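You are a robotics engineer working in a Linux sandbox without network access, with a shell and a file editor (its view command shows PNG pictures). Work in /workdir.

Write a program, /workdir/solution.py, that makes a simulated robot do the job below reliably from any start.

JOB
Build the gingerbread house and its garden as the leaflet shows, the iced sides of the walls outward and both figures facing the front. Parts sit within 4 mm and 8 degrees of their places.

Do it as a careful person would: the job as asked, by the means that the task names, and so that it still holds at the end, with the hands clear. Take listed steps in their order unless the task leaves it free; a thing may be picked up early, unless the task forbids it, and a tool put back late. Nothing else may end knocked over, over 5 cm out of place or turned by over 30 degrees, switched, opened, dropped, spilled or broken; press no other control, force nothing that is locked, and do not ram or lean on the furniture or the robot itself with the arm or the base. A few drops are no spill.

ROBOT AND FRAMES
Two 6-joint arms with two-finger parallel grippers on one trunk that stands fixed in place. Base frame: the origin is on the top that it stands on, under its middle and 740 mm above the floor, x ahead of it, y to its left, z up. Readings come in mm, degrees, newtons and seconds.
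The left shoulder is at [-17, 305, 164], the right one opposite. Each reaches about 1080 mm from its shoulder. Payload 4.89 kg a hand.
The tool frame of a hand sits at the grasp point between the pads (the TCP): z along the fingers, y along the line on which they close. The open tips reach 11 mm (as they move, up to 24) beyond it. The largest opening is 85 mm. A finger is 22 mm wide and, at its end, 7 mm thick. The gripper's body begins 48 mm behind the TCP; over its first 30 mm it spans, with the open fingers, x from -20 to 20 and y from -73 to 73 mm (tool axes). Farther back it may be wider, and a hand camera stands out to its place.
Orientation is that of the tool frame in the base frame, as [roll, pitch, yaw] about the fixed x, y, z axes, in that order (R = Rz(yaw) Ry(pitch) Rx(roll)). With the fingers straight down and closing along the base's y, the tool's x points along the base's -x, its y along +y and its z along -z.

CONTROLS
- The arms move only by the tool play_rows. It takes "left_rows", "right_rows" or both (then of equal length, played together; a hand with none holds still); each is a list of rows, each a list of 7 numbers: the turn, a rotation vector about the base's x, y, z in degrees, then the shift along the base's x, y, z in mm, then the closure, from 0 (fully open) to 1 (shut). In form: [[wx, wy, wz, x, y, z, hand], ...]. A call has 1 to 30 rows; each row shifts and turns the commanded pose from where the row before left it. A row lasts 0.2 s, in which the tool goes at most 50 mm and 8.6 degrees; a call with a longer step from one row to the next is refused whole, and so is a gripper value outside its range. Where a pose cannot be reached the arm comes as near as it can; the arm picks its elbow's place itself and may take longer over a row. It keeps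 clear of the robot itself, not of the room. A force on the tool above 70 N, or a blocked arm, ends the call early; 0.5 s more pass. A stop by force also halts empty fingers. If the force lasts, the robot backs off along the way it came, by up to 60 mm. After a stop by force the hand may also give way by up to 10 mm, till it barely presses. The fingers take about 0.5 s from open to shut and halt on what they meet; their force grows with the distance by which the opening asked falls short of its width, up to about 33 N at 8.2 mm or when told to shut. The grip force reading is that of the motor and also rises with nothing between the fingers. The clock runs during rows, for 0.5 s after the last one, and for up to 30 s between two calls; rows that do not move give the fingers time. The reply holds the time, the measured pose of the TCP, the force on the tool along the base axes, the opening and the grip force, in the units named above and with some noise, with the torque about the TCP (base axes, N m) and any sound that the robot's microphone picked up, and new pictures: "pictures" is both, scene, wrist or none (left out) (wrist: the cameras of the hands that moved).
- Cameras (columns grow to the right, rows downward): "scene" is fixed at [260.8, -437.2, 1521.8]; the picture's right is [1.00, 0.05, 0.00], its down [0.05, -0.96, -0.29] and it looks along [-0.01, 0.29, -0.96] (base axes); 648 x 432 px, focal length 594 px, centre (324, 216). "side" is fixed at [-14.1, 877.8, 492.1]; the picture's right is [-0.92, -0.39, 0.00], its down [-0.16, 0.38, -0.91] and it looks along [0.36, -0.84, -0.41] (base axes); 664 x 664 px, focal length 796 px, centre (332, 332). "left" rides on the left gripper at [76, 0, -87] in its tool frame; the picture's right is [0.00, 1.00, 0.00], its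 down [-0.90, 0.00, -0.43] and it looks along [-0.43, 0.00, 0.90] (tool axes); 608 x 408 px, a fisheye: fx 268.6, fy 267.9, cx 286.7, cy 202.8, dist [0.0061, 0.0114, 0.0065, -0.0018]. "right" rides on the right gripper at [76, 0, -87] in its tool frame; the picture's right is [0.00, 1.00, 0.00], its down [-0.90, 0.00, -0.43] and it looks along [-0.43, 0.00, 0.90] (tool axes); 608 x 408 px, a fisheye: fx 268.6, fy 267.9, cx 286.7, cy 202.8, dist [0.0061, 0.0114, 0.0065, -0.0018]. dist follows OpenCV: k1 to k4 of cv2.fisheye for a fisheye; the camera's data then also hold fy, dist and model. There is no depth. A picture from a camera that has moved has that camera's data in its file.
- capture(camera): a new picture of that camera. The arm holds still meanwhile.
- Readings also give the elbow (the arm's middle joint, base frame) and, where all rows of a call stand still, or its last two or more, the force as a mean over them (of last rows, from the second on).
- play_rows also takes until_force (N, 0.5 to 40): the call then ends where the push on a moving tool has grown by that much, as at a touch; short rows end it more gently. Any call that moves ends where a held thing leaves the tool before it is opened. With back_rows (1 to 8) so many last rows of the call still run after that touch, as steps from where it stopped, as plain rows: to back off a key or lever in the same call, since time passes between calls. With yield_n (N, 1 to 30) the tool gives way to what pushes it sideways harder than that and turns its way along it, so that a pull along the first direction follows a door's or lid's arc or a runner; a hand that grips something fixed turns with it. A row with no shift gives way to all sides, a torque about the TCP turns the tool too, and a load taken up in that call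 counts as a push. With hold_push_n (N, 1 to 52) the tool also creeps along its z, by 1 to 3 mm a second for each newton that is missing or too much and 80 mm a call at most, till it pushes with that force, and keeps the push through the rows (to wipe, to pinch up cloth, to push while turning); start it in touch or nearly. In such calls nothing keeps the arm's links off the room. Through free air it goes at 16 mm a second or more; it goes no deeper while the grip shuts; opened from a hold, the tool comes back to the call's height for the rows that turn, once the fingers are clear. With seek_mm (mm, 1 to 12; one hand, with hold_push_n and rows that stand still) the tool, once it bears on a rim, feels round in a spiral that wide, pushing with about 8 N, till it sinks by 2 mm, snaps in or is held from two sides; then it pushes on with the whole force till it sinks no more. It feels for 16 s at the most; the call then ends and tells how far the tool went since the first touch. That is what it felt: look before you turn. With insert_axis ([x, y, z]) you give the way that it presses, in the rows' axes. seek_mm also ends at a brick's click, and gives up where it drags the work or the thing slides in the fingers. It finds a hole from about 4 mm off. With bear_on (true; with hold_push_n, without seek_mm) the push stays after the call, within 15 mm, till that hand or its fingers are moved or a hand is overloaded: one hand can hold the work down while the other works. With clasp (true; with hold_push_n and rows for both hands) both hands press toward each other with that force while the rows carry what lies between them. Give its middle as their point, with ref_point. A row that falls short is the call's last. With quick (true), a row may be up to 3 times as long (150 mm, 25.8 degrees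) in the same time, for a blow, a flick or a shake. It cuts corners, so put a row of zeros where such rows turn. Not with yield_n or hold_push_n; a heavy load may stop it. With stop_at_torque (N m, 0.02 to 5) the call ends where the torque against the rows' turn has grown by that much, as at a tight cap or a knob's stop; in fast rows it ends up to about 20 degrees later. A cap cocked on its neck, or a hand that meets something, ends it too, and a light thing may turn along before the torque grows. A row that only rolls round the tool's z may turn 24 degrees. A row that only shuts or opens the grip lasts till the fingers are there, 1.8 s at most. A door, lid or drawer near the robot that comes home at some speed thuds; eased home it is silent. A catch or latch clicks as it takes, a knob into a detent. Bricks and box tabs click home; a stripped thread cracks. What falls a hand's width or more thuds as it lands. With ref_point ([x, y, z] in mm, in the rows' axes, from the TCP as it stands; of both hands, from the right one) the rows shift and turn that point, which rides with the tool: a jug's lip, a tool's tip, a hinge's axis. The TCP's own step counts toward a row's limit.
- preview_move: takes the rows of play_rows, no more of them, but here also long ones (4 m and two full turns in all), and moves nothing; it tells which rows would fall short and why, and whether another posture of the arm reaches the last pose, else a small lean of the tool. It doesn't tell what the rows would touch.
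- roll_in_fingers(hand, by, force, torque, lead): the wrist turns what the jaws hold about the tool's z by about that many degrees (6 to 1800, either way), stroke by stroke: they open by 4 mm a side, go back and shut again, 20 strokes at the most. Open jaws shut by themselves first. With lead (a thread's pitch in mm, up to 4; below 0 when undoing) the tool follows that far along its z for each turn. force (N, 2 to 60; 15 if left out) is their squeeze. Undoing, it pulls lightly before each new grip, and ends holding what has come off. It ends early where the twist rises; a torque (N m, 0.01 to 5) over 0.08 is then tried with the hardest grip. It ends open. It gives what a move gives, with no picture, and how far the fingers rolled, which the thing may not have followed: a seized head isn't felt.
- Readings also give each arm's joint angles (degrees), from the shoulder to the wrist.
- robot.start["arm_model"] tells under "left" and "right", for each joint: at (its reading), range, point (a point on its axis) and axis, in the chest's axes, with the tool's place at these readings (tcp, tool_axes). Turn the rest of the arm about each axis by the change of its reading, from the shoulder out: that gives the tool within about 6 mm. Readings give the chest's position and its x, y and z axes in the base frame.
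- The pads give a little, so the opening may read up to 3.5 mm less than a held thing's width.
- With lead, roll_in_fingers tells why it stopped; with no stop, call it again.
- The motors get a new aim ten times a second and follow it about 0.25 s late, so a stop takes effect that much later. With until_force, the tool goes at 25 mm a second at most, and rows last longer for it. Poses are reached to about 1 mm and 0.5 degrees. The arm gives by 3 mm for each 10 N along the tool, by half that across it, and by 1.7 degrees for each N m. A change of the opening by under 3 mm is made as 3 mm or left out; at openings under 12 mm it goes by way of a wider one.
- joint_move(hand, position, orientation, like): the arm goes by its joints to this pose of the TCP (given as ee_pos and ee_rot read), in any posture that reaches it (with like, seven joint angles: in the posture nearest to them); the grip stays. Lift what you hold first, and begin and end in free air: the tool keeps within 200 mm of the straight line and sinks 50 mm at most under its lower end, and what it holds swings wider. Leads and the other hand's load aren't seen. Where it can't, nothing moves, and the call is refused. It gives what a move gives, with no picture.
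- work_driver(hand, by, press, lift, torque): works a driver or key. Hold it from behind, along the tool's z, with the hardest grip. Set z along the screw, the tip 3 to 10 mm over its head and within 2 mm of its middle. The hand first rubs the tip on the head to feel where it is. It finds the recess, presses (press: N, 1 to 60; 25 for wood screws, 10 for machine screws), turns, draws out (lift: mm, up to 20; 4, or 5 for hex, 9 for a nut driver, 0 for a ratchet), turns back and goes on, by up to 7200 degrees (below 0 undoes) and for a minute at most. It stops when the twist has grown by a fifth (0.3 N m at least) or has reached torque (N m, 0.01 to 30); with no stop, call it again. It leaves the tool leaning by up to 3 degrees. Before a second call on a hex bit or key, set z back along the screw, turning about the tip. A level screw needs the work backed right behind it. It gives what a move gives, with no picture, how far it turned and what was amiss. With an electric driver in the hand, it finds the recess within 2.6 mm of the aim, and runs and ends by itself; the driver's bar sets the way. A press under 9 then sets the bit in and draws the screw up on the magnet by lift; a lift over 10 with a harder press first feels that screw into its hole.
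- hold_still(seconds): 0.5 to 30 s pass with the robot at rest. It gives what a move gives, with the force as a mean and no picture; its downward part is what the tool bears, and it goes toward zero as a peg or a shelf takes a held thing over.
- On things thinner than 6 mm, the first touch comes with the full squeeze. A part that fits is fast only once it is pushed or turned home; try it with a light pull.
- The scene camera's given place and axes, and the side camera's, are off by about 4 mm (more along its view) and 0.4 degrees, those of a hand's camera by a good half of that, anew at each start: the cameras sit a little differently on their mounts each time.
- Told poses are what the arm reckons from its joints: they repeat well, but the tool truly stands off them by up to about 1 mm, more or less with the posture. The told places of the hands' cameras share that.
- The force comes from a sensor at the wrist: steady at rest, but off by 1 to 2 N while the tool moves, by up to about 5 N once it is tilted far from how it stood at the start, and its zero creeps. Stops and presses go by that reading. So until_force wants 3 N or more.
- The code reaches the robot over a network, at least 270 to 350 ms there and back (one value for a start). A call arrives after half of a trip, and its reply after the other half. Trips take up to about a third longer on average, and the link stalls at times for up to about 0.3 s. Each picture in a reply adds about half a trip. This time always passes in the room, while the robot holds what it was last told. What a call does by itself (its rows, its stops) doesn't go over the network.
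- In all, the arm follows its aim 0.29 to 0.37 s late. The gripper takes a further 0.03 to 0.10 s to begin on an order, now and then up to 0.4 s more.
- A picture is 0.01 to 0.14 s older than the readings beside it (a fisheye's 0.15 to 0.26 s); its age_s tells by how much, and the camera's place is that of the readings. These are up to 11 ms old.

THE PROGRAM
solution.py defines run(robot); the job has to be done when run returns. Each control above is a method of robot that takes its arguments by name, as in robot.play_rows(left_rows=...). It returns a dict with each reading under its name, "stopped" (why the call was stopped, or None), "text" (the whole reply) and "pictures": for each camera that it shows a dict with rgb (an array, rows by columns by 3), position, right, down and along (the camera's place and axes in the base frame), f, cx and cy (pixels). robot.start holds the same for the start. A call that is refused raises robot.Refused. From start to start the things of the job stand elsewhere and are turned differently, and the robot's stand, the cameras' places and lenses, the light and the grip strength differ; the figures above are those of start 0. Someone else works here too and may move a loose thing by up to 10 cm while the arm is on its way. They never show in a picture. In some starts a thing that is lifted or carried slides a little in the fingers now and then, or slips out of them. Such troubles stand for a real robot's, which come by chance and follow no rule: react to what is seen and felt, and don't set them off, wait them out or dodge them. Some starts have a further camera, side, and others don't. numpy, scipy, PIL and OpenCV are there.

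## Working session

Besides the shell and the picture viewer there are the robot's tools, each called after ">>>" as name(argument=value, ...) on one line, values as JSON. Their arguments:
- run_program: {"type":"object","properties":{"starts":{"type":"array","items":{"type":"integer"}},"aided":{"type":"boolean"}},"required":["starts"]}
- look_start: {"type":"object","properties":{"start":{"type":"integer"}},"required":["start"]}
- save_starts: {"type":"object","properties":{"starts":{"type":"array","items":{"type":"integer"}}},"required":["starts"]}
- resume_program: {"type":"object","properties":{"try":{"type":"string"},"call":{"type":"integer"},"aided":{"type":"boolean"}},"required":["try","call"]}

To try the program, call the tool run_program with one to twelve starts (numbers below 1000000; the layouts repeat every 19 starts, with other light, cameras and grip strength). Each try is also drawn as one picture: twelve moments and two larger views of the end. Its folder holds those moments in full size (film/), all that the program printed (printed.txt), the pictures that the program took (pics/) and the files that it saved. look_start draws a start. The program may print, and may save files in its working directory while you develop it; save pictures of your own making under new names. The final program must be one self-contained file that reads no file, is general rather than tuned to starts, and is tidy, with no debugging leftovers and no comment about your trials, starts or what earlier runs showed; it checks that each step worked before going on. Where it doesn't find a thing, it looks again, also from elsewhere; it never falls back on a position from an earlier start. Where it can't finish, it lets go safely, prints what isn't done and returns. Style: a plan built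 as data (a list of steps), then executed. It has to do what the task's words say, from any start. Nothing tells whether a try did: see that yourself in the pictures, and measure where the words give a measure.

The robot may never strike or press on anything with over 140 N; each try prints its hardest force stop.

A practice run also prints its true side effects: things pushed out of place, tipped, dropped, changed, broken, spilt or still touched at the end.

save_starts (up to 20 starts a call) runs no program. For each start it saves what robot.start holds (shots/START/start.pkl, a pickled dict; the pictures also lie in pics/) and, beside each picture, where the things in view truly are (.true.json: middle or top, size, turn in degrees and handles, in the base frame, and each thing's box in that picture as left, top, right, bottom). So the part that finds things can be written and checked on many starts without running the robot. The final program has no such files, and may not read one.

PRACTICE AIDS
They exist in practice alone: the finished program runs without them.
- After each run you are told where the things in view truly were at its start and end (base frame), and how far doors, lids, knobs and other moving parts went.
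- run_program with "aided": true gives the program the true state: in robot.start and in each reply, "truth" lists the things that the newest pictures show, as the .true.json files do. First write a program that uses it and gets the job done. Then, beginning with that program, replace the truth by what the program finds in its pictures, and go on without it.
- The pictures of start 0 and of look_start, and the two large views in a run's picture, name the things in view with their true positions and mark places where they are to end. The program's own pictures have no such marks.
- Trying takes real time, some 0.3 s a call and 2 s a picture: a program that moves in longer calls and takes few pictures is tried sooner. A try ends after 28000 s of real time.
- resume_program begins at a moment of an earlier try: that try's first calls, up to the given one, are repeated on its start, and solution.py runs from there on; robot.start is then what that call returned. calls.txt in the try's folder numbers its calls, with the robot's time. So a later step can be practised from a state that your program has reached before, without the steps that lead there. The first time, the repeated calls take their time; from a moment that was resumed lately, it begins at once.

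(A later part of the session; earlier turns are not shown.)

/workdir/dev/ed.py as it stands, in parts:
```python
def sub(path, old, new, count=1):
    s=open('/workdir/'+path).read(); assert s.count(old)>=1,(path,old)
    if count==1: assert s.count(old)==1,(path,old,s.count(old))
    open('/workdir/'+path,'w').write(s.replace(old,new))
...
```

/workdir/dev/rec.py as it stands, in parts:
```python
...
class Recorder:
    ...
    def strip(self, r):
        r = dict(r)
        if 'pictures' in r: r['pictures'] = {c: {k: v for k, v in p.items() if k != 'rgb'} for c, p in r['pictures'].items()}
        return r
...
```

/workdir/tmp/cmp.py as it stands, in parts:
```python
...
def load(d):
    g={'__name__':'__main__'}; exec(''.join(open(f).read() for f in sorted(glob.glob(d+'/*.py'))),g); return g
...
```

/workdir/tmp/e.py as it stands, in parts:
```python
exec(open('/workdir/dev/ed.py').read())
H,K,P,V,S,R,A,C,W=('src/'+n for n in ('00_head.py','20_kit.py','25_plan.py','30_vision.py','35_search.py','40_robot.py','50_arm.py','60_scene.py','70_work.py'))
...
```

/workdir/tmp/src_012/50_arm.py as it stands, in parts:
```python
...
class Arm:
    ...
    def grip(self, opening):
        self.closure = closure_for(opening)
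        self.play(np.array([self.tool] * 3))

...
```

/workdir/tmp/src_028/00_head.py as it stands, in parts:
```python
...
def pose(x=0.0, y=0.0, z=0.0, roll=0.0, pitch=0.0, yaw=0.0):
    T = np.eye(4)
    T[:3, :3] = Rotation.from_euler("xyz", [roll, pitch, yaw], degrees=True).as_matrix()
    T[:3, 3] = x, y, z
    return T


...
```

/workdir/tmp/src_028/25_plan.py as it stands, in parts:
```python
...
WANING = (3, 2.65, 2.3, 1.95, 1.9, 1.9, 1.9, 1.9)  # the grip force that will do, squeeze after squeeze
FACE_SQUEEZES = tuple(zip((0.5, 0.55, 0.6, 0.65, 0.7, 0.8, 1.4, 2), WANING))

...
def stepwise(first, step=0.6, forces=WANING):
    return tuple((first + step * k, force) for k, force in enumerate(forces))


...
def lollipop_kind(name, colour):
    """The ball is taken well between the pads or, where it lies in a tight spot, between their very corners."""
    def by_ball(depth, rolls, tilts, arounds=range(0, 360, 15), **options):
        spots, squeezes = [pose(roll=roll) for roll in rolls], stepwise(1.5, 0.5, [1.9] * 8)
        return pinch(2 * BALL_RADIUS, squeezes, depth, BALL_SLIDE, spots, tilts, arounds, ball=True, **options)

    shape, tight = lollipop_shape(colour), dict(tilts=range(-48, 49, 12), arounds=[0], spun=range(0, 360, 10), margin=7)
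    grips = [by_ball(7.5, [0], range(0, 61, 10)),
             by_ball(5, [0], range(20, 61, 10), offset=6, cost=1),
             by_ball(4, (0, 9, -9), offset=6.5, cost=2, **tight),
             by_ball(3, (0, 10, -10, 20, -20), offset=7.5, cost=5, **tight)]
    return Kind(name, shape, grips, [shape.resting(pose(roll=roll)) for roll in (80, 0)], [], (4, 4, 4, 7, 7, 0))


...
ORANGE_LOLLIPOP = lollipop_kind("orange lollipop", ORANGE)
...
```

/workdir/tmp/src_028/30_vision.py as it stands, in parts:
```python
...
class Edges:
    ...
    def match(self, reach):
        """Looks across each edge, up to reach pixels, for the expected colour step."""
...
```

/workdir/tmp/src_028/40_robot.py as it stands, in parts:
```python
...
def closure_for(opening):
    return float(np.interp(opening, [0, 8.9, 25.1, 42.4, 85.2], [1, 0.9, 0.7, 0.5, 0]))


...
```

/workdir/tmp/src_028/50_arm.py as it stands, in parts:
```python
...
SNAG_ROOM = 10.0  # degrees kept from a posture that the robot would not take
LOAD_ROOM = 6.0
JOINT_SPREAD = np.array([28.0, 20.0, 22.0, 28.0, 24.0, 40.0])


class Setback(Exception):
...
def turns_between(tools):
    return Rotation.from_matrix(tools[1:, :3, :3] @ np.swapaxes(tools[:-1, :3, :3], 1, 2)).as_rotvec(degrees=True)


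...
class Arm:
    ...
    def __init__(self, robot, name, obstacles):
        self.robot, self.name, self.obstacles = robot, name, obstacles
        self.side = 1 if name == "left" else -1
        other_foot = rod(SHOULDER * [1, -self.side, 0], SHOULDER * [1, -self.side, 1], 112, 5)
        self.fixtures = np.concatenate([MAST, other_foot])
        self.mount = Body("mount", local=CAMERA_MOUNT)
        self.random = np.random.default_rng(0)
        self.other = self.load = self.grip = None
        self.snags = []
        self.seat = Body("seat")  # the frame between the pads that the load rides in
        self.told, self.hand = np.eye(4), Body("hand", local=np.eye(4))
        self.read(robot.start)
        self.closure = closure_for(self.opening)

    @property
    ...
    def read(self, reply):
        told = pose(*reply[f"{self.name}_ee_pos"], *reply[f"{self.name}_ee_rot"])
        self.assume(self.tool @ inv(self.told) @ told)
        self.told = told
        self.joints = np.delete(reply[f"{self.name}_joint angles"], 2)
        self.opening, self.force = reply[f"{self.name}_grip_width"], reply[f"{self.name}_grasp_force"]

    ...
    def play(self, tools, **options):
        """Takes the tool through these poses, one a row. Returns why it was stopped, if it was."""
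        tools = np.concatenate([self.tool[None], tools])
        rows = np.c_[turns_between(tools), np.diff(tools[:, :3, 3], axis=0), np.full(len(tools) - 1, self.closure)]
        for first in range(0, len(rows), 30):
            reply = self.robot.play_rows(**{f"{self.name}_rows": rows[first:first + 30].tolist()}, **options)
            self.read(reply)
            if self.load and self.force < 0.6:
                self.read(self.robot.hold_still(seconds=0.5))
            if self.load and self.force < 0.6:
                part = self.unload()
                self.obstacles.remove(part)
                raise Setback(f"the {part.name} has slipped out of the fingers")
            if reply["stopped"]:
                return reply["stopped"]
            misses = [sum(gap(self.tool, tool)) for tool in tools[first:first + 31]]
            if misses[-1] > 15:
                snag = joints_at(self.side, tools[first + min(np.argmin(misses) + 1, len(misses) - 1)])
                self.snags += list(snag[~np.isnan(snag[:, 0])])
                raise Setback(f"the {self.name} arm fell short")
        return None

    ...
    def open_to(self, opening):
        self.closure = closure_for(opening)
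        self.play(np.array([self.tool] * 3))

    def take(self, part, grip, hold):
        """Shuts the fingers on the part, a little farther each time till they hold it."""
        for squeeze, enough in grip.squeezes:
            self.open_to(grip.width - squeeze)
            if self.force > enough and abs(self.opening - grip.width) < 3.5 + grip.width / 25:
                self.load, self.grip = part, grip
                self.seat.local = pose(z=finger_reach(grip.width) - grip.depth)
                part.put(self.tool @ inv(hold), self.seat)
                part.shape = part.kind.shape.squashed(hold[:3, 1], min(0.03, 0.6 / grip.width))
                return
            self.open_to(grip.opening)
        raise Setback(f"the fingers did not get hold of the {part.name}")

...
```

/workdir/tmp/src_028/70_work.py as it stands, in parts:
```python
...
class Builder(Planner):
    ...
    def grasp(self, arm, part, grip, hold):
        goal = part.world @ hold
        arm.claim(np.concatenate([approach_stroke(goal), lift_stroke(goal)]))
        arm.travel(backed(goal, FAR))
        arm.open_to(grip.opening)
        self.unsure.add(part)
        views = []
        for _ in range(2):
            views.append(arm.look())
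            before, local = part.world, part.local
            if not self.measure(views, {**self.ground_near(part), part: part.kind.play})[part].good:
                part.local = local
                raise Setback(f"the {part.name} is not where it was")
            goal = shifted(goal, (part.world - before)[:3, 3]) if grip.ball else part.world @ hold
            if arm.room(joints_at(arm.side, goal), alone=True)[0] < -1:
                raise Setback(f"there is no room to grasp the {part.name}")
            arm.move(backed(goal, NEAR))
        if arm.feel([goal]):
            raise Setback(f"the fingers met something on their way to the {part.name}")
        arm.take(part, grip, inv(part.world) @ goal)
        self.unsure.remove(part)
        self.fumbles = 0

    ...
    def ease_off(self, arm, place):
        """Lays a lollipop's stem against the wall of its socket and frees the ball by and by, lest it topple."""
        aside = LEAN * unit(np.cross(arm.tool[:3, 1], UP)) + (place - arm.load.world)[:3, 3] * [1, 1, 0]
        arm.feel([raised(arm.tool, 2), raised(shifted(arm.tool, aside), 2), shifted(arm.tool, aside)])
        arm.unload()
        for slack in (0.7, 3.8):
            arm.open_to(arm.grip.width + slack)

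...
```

>>> resume_program(try="028_start90", call=639)

```text
start 90: the program ran to its end; ended at 2627 s after 428 calls; force stops 0; side effects: none; picture: runs/032_start90/film.png
truly, at the start (base frame, mm): iced house board middle [255.0, 150.0, 13.0], turned -90.0 degrees; gingerbread gable middle [347.0, 393.0, 60.0], turned -90.0 degrees; gingerbread gable middle [345.0, -95.0, 60.0], turned -90.0 degrees; gingerbread wall middle [301.0, 371.0, 36.0], turned -90.0 degrees; gingerbread wall middle [299.0, -73.0, 36.0], turned -90.0 degrees; forked tree half middle [301.0, 455.0, 38.0], turned -90.0 degrees; forked tree half middle [299.0, -157.0, 38.0], turned -90.0 degrees; pointed tree half middle [347.0, 505.0, 46.0], turned -90.0 degrees; pointed tree half middle [345.0, -207.0, 46.0], turned -90.0 degrees; gingerbread man middle [301.0, 517.0, 40.0], turned -90.0 degrees; snowman biscuit middle [299.0, -219.0, 41.0], turned -90.0 degrees; biscuit fence middle [197.0, 501.0, 26.0], turned -90.0 degrees; biscuit fence middle [195.0, -203.0, 26.0], turned -90.0 degrees; gingerbread roof panel middle [231.0, 387.0, 20.0], turned 89.0 degrees; lollipop middle [249.0, 509.0, 37.0], turned -90.0 degrees; gingerbread roof panel middle [191.0, -91.0, 20.0], turned -90.0 degrees
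truly, at the end (base frame, mm): iced house board middle [255.0, 150.0, 13.0], turned -90.0 degrees; gingerbread gable middle [340.0, 150.0, 64.0], turned 90.0 degrees; gingerbread gable middle [243.0, 149.0, 64.0], turned -90.0 degrees; gingerbread wall middle [291.0, 103.0, 40.0], turned 0.0 degrees; forked tree half middle [307.0, 258.0, 42.0], turned 180.0 degrees; forked tree half middle [307.0, 42.0, 42.0], turned 0.0 degrees; pointed tree half middle [307.0, 257.0, 50.0], turned 90.0 degrees; pointed tree half middle [307.0, 42.0, 50.0], turned -90.0 degrees; gingerbread man middle [197.0, 184.0, 44.0], turned -90.0 degrees; snowman biscuit middle [197.0, 110.0, 45.0], turned -90.0 degrees; biscuit fence middle [165.0, 53.0, 30.0], turned 90.0 degrees; biscuit fence middle [165.0, 246.0, 30.0], turned 90.0 degrees; gingerbread roof panel middle [292.0, 113.0, 100.0], turned -180.0 degrees; lollipop middle [224.0, 258.0, 41.0], turned 164.0 degrees; gingerbread roof panel middle [292.0, 186.0, 100.0], turned -180.0 degrees; lollipop middle [219.0, 39.0, 41.0], turned 173.0 degrees
direct 19.8 20.7/1.2|1.3 20.7/0.1|1.0 20.4/2.4|1.9 20.7/0.7|0.8 20.7/0.6|0.4 20.4/2.0|2.0 20.7/1.1|1.3 20.7/0.5|0.9 20.4/2.1|1.8 20.7/1.6|0.6 20.7/1.0|0.6 20.4/1.9|1.7 20.7/1.0|1.4 20.7/0.5|0.2 20.4/1.4|1.8 20.7/0.8|0.2
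two 19.5 20.4/2.4|2.6 20.4/1.1|0.7 20.4/2.4|2.0 20.4/1.3|0.8 20.4/2.1|2.4 20.4/1.8|0.9 20.4/2.4|2.1 20.4/1.2|1.5 20.4/1.8|2.4 20.4/1.6|1.3 20.4/2.4|2.2 20.4/1.5|0.4 20.4/3.0|2.3 20.4/1.2|1.3 20.4/2.2|2.6 20.4/0.9|1.6 20.4/2.1|2.3 20.4/1.5|1.6 20.4/2.7|2.4 20.4/1.7|1.3 20.4/2.1|2.5 20.4/1.5|1.2 20.4/2.6|2.0 20.4/1.3|1.2 20.4/2.9|2.6 20.7/1.6|1.9 20.4/2.2|2.1 20.7/1.0|1.5 20.4/2.3|2.2 20.7/1.4|1.2
direct 19.5 20.4/2.1|2.3 20.7/1.0|0.9 20.4/2.3|2.3 20.7/1.3|1.6 20.4/2.5|2.2 20.4/1.3|0.7 20.4/2.0|2.0 20.4/1.8|1.6 20.4/2.6|2.5 20.4/1.6|1.7 20.4/2.4|1.9 20.4/1.1|0.9 20.4/2.8|2.5 20.4/1.6|0.8 20.4/1.8|1.7 20.4/1.2|1.3 20.4/2.1|2.4 20.4/1.5|1.0 20.4/2.5|2.3 20.4/1.4|1.4 20.4/2.2|1.7 20.4/1.3|1.1 20.4/2.7|2.7 20.4/2.2|1.3 20.4/1.9|2.4 20.4/1.2|0.9 20.4/2.2|2.6 20.4/1.2|1.5 20.4/2.7|2.4 20.4/1.2|1.2
two 19.25 20.4/2.2|2.3 20.4/2.9|2.7 20.0/0.2!|0.1 20.0/0.0|0.1 20.0/0.0|0.0 20.0/0.0|0.1 20.0/0.1|0.0 20.0/0.1|0.0 20.0/0.0|0.1 20.0/0.1|0.1 20.0/0.0|0.1 20.0/0.0|0.1 20.0/0.0|0.0 20.0/0.0|0.0 20.0/0.1|0.0 20.0/0.1|0.0 20.0/0.0|0.1 20.0/0.0|0.1 20.0/0.1|0.0 20.0/0.1|0.1 20.0/0.1|0.0 20.0/0.0|0.0 20.0/0.2|0.0 20.0/0.0|0.1
direct 19.25 20.0/0.1|0.1 20.0/0.0|0.2 20.0/0.1|0.1 20.0/0.1|0.1 20.0/0.0|0.1 20.0/0.1|0.0 20.0/0.1|0.0 20.0/0.0|0.1 20.0/0.1|0.1 20.0/0.0|0.0 20.0/0.0|0.0 20.0/0.0|0.0 20.0/0.1|0.0 19.6/0.1|0.1 19.6/0.1|0.1 19.6/0.1|0.0 19.6/0.1|0.1 19.6/0.1|0.0 19.6/0.0|0.1 19.6/0.0|0.1 19.6/0.1|0.0 19.6/0.1|0.2 19.6/0.1|0.0 19.6/0.0|0.0
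```

```bash
cd /workdir; cat > dev/gs3.py <<'E'
import glob,pickle,numpy as np,re
E=[];H=[]
for d in sorted(glob.glob('/workdir/runs/02[78]_*')):
    log=pickle.load(open(d+'/rec.pkl','rb')); last={}
    for i,(n,kw,r) in enumerate(log):
        for h in('left','right'):
            if h+'_rows' in kw:
                c=kw[h+'_rows'][-1][6]; moved=any(abs(x)>1e-3 for row in kw[h+'_rows'] for x in row[:6])
                if moved and 0.6<c<0.72 and c==last.get(h): E.append(r[h+'_grasp_force'])
                if moved and 0.76<c<0.81 and c==last.get(h): H.append(r[h+'_grasp_force'])
                last[h]=c
    for l in open(d+'/log.txt'):
        if 'slipped' in l:
            c=int(re.match(r'\[(\d+)',l)[1]); print(d[-2:],l.strip()[-50:],[(log[k][2]['left_grasp_force'],log[k][2]['right_grasp_force']) for k in (c-1,c)])
print('empty',len(E),np.percentile(E,[50,90,99,99.9,100])); print('held',len(H),np.percentile(H,[0,0.1,1,10,50,90,100]))
E
python dev/gs3.py
```

```text
79 ACK the candy stick has slipped out of the fingers [(0.0, 0.1), (0.1, 0.1)]
83 BACK the roof panel has slipped out of the fingers [(0.1, 0.1), (0.1, 0.0)]
86 BACK the roof panel has slipped out of the fingers [(0.1, 0.1), (0.1, 0.1)]
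89 ] SETBACK the gable has slipped out of the fingers [(0.0, 0.0), (0.0, 0.2)]
89 BACK the roof panel has slipped out of the fingers [(0.1, 0.0), (0.2, 0.1)]
empty 960 [0.1 0.1 0.2 0.3 0.3]
held 676 [0.  0.  0.  0.  2.3 3.6 8.6]
```

```bash
cd /workdir; cat > dev/gs4.py <<'E'
import glob,pickle,numpy as np,re
def op(c): return round(float(np.interp(c,[0,0.5,0.7,0.9,1],[85.2,42.4,25.1,8.9,0])),1)
for d in sorted(glob.glob('/workdir/runs/028_*')):
    log=pickle.load(open(d+'/rec.pkl','rb')); last={}; out=[]
    for i,(n,kw,r) in enumerate(log):
        for h in('left','right'):
            if h+'_rows' in kw:
                c=op(kw[h+'_rows'][-1][6])
                if c==21.7 and h+'_rows' in log[i+1][1]: out.append(f"{last[h]}>{r[h+'_grip_width']}>{log[i+1][2][h+'_grip_width']}")
                last[h]=(c,r[h+'_grip_width'])
    print(d[-2:],*out)
E
python dev/gs4.py
```

```text
81 (18.5, 20.0)>22.8>25.6 (19.5, 21.1)>21.1>24.8 (17.5, 18.8)>21.6>25.6 (18.0, 19.2)>21.6>24.8
82 (19.5, 20.4)>23.2>26.0 (19.0, 19.9)>22.7>25.5 (19.5, 20.4)>23.2>26.0
83 (19.5, 20.3)>20.3>25.2 (19.0, 20.0)>22.9>25.5
84 (19.5, 20.0)>22.8>26.0 (19.5, 20.9)>20.9>25.2 (19.0, 19.6)>21.6>25.6 (19.0, 20.4)>22.8>25.6 (19.5, 20.4)>22.8>26.0
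85 (19.0, 19.9)>22.8>25.5 (19.0, 19.9)>22.8>25.5
86 (18.0, 19.5)>22.4>25.6 (19.5, 21.1)>21.1>24.8 (18.5, 20.3)>21.6>25.6 (18.5, 20.3)>22.7>25.6
87 (19.0, 20.4)>22.9>25.9 (19.0, 20.0)>22.9>25.9 (19.0, 20.0)>22.9>25.5
88 (19.5, 21.2)>21.2>25.5 (19.0, 20.5)>22.8>26.0 (19.0, 20.0)>22.8>25.5 (19.0, 20.5)>22.8>25.5
89 (19.5, 20.4)>20.4>25.2 (19.5, 21.2)>21.2>25.6
90 (19.5, 20.4)>20.4>25.2 (19.5, 20.4)>23.3>25.9 (19.0, 20.0)>22.6>25.5 (19.5, 20.4)>22.9>25.9 (17.0, 18.1)>21.5>25.5 (16.5, 17.0)>21.5>24.8 (18.5, 20.0)>22.6>25.5
91 (19.5, 21.3)>21.3>24.7 (19.5, 20.8)>20.8>25.2 (19.0, 20.0)>22.9>25.5 (18.5, 20.0)>22.4>25.2 (18.5, 19.5)>22.4>25.2
94 (19.5, 20.4)>23.3>25.9 (17.5, 18.5)>21.8>25.2 (18.5, 20.0)>22.6>25.2
```

```bash
cd /workdir; export OMP_NUM_THREADS=1; grep -n "closure" src/*.py dev/rec.py dev/fake.py | cut -c1-160; python - <<'E'
exec(open('/workdir/dev/ed.py').read())
sub('src/25_plan.py','''    """The ball is taken well between the pads or, where it lies in a tight spot, between their very corners."""
    def by_ball(depth, rolls, tilts, arounds=range(0, 360, 15), **options):
        spots, squeezes = [pose(roll=roll) for roll in rolls], stepwise(1.5, 0.5, [1.9] * 8)
        return''','''    """The ball is taken well between the pads or, where it lies in a tight spot, between their very corners.

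    It dents easily, so the squeeze grows in very small steps, and each of them is tried twice."""
    def by_ball(depth, squeeze, rolls, tilts, arounds=range(0, 360, 15), **options):
        spots, squeezes = [pose(roll=roll) for roll in rolls], sorted(2 * stepwise(squeeze, 0.25, BALL_FORCES))
        return''')
sub('src/25_plan.py','''    grips = [by_ball(7.5, [0], range(0, 61, 10)),
             by_ball(5, [0], range(20, 61, 10), offset=6, cost=1),
             by_ball(4, (0, 9, -9), offset=6.5, cost=2, **tight),
             by_ball(3, (0, 10, -10, 20, -20), offset=7.5, cost=5, **tight)]''','''    grips = [by_ball(7.5, 1.25, [0], range(0, 61, 10)),
             by_ball(5, 1.0, [0], range(20, 61, 10), offset=6, cost=1),
             by_ball(4, 0.75, (0, 9, -9), offset=6.5, cost=2, **tight),
             by_ball(3, 0.75, (0, 10, -10, 20, -20), offset=7.5, cost=5, **tight)]''')
sub('src/25_plan.py','''FACE_SQUEEZES =''','''BALL_FORCES = (1.7, 1.6, 1.5, 1.4, 1.3, 1.3, 1.3, 1.3, 1.3, 1.3)
FACE_SQUEEZES =''')
sub('src/50_arm.py','''        self.closure = closure_for(self.opening)
''','''        self.asked = self.opening
''')
sub('src/50_arm.py','''        rows = np.c_[turns_between(tools), np.diff(tools[:, :3, 3], axis=0), np.full(len(tools) - 1, self.closure)]''',
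'''        closures = np.full(len(tools) - 1, closure_for(self.asked))
        rows = np.c_[turns_between(tools), np.diff(tools[:, :3, 3], axis=0), closures]''')
sub('src/50_arm.py','''        self.closure = closure_for(opening)
''','''        self.asked = opening
''')
sub('src/50_arm.py','''            if self.load and self.force < 0.6:
                self.read(self.robot.hold_still(seconds=0.5))
            if self.load and self.force < 0.6:''','''            if self.load and self.force < IDLE_FORCE:
                self.read(self.robot.hold_still(seconds=0.5))
            if self.load and self.force < IDLE_FORCE:''')
sub('src/50_arm.py','''LOAD_ROOM = 6.0
''','''LOAD_ROOM = 6.0
IDLE_FORCE = 0.45  # the grip force of empty fingers stays under this
LEAST_STEP = 3.1  # the smallest change of the opening that is made as asked
''')
sub('src/70_work.py','''        for slack in (0.7, 3.8):
            arm.open_to(arm.grip.width + slack)''','''        for _ in range(2):
            arm.open_to(arm.asked + LEAST_STEP)''')
sub('src/50_arm.py','"""Shuts the fingers on the part, a little farther each time till they hold it."""','"""Shuts the fingers on the part, by and by a little farther, till they hold it."""')
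E
dev/build.sh dev/rec.py; python -c "
exec(open('dev/lib.py').read())
print(ORANGE_LOLLIPOP.grips[0].squeezes)"
```

```text
src/40_robot.py:87:def closure_for(opening):
src/50_arm.py:95:        self.closure = closure_for(self.opening)
src/50_arm.py:164:        rows = np.c_[turns_between(tools), np.diff(tools[:, :3, 3], axis=0), np.full(len(tools) - 1, self.closure)]
src/50_arm.py:203:        self.closure = closure_for(opening)
2452 solution.py
[(1.25, 1.7), (1.25, 1.7), (1.5, 1.6), (1.5, 1.6), (1.75, 1.5), (1.75, 1.5), (2.0, 1.4), (2.0, 1.4), (2.25, 1.3), (2.25, 1.3), (2.5, 1.3), (2.5, 1.3), (2.75, 1.3), (2.75, 1.3), (3.0, 1.3), (3.0, 1.3), (3.25, 1.3), (3.25, 1.3), (3.5, 1.3), (3.5, 1.3)]
```

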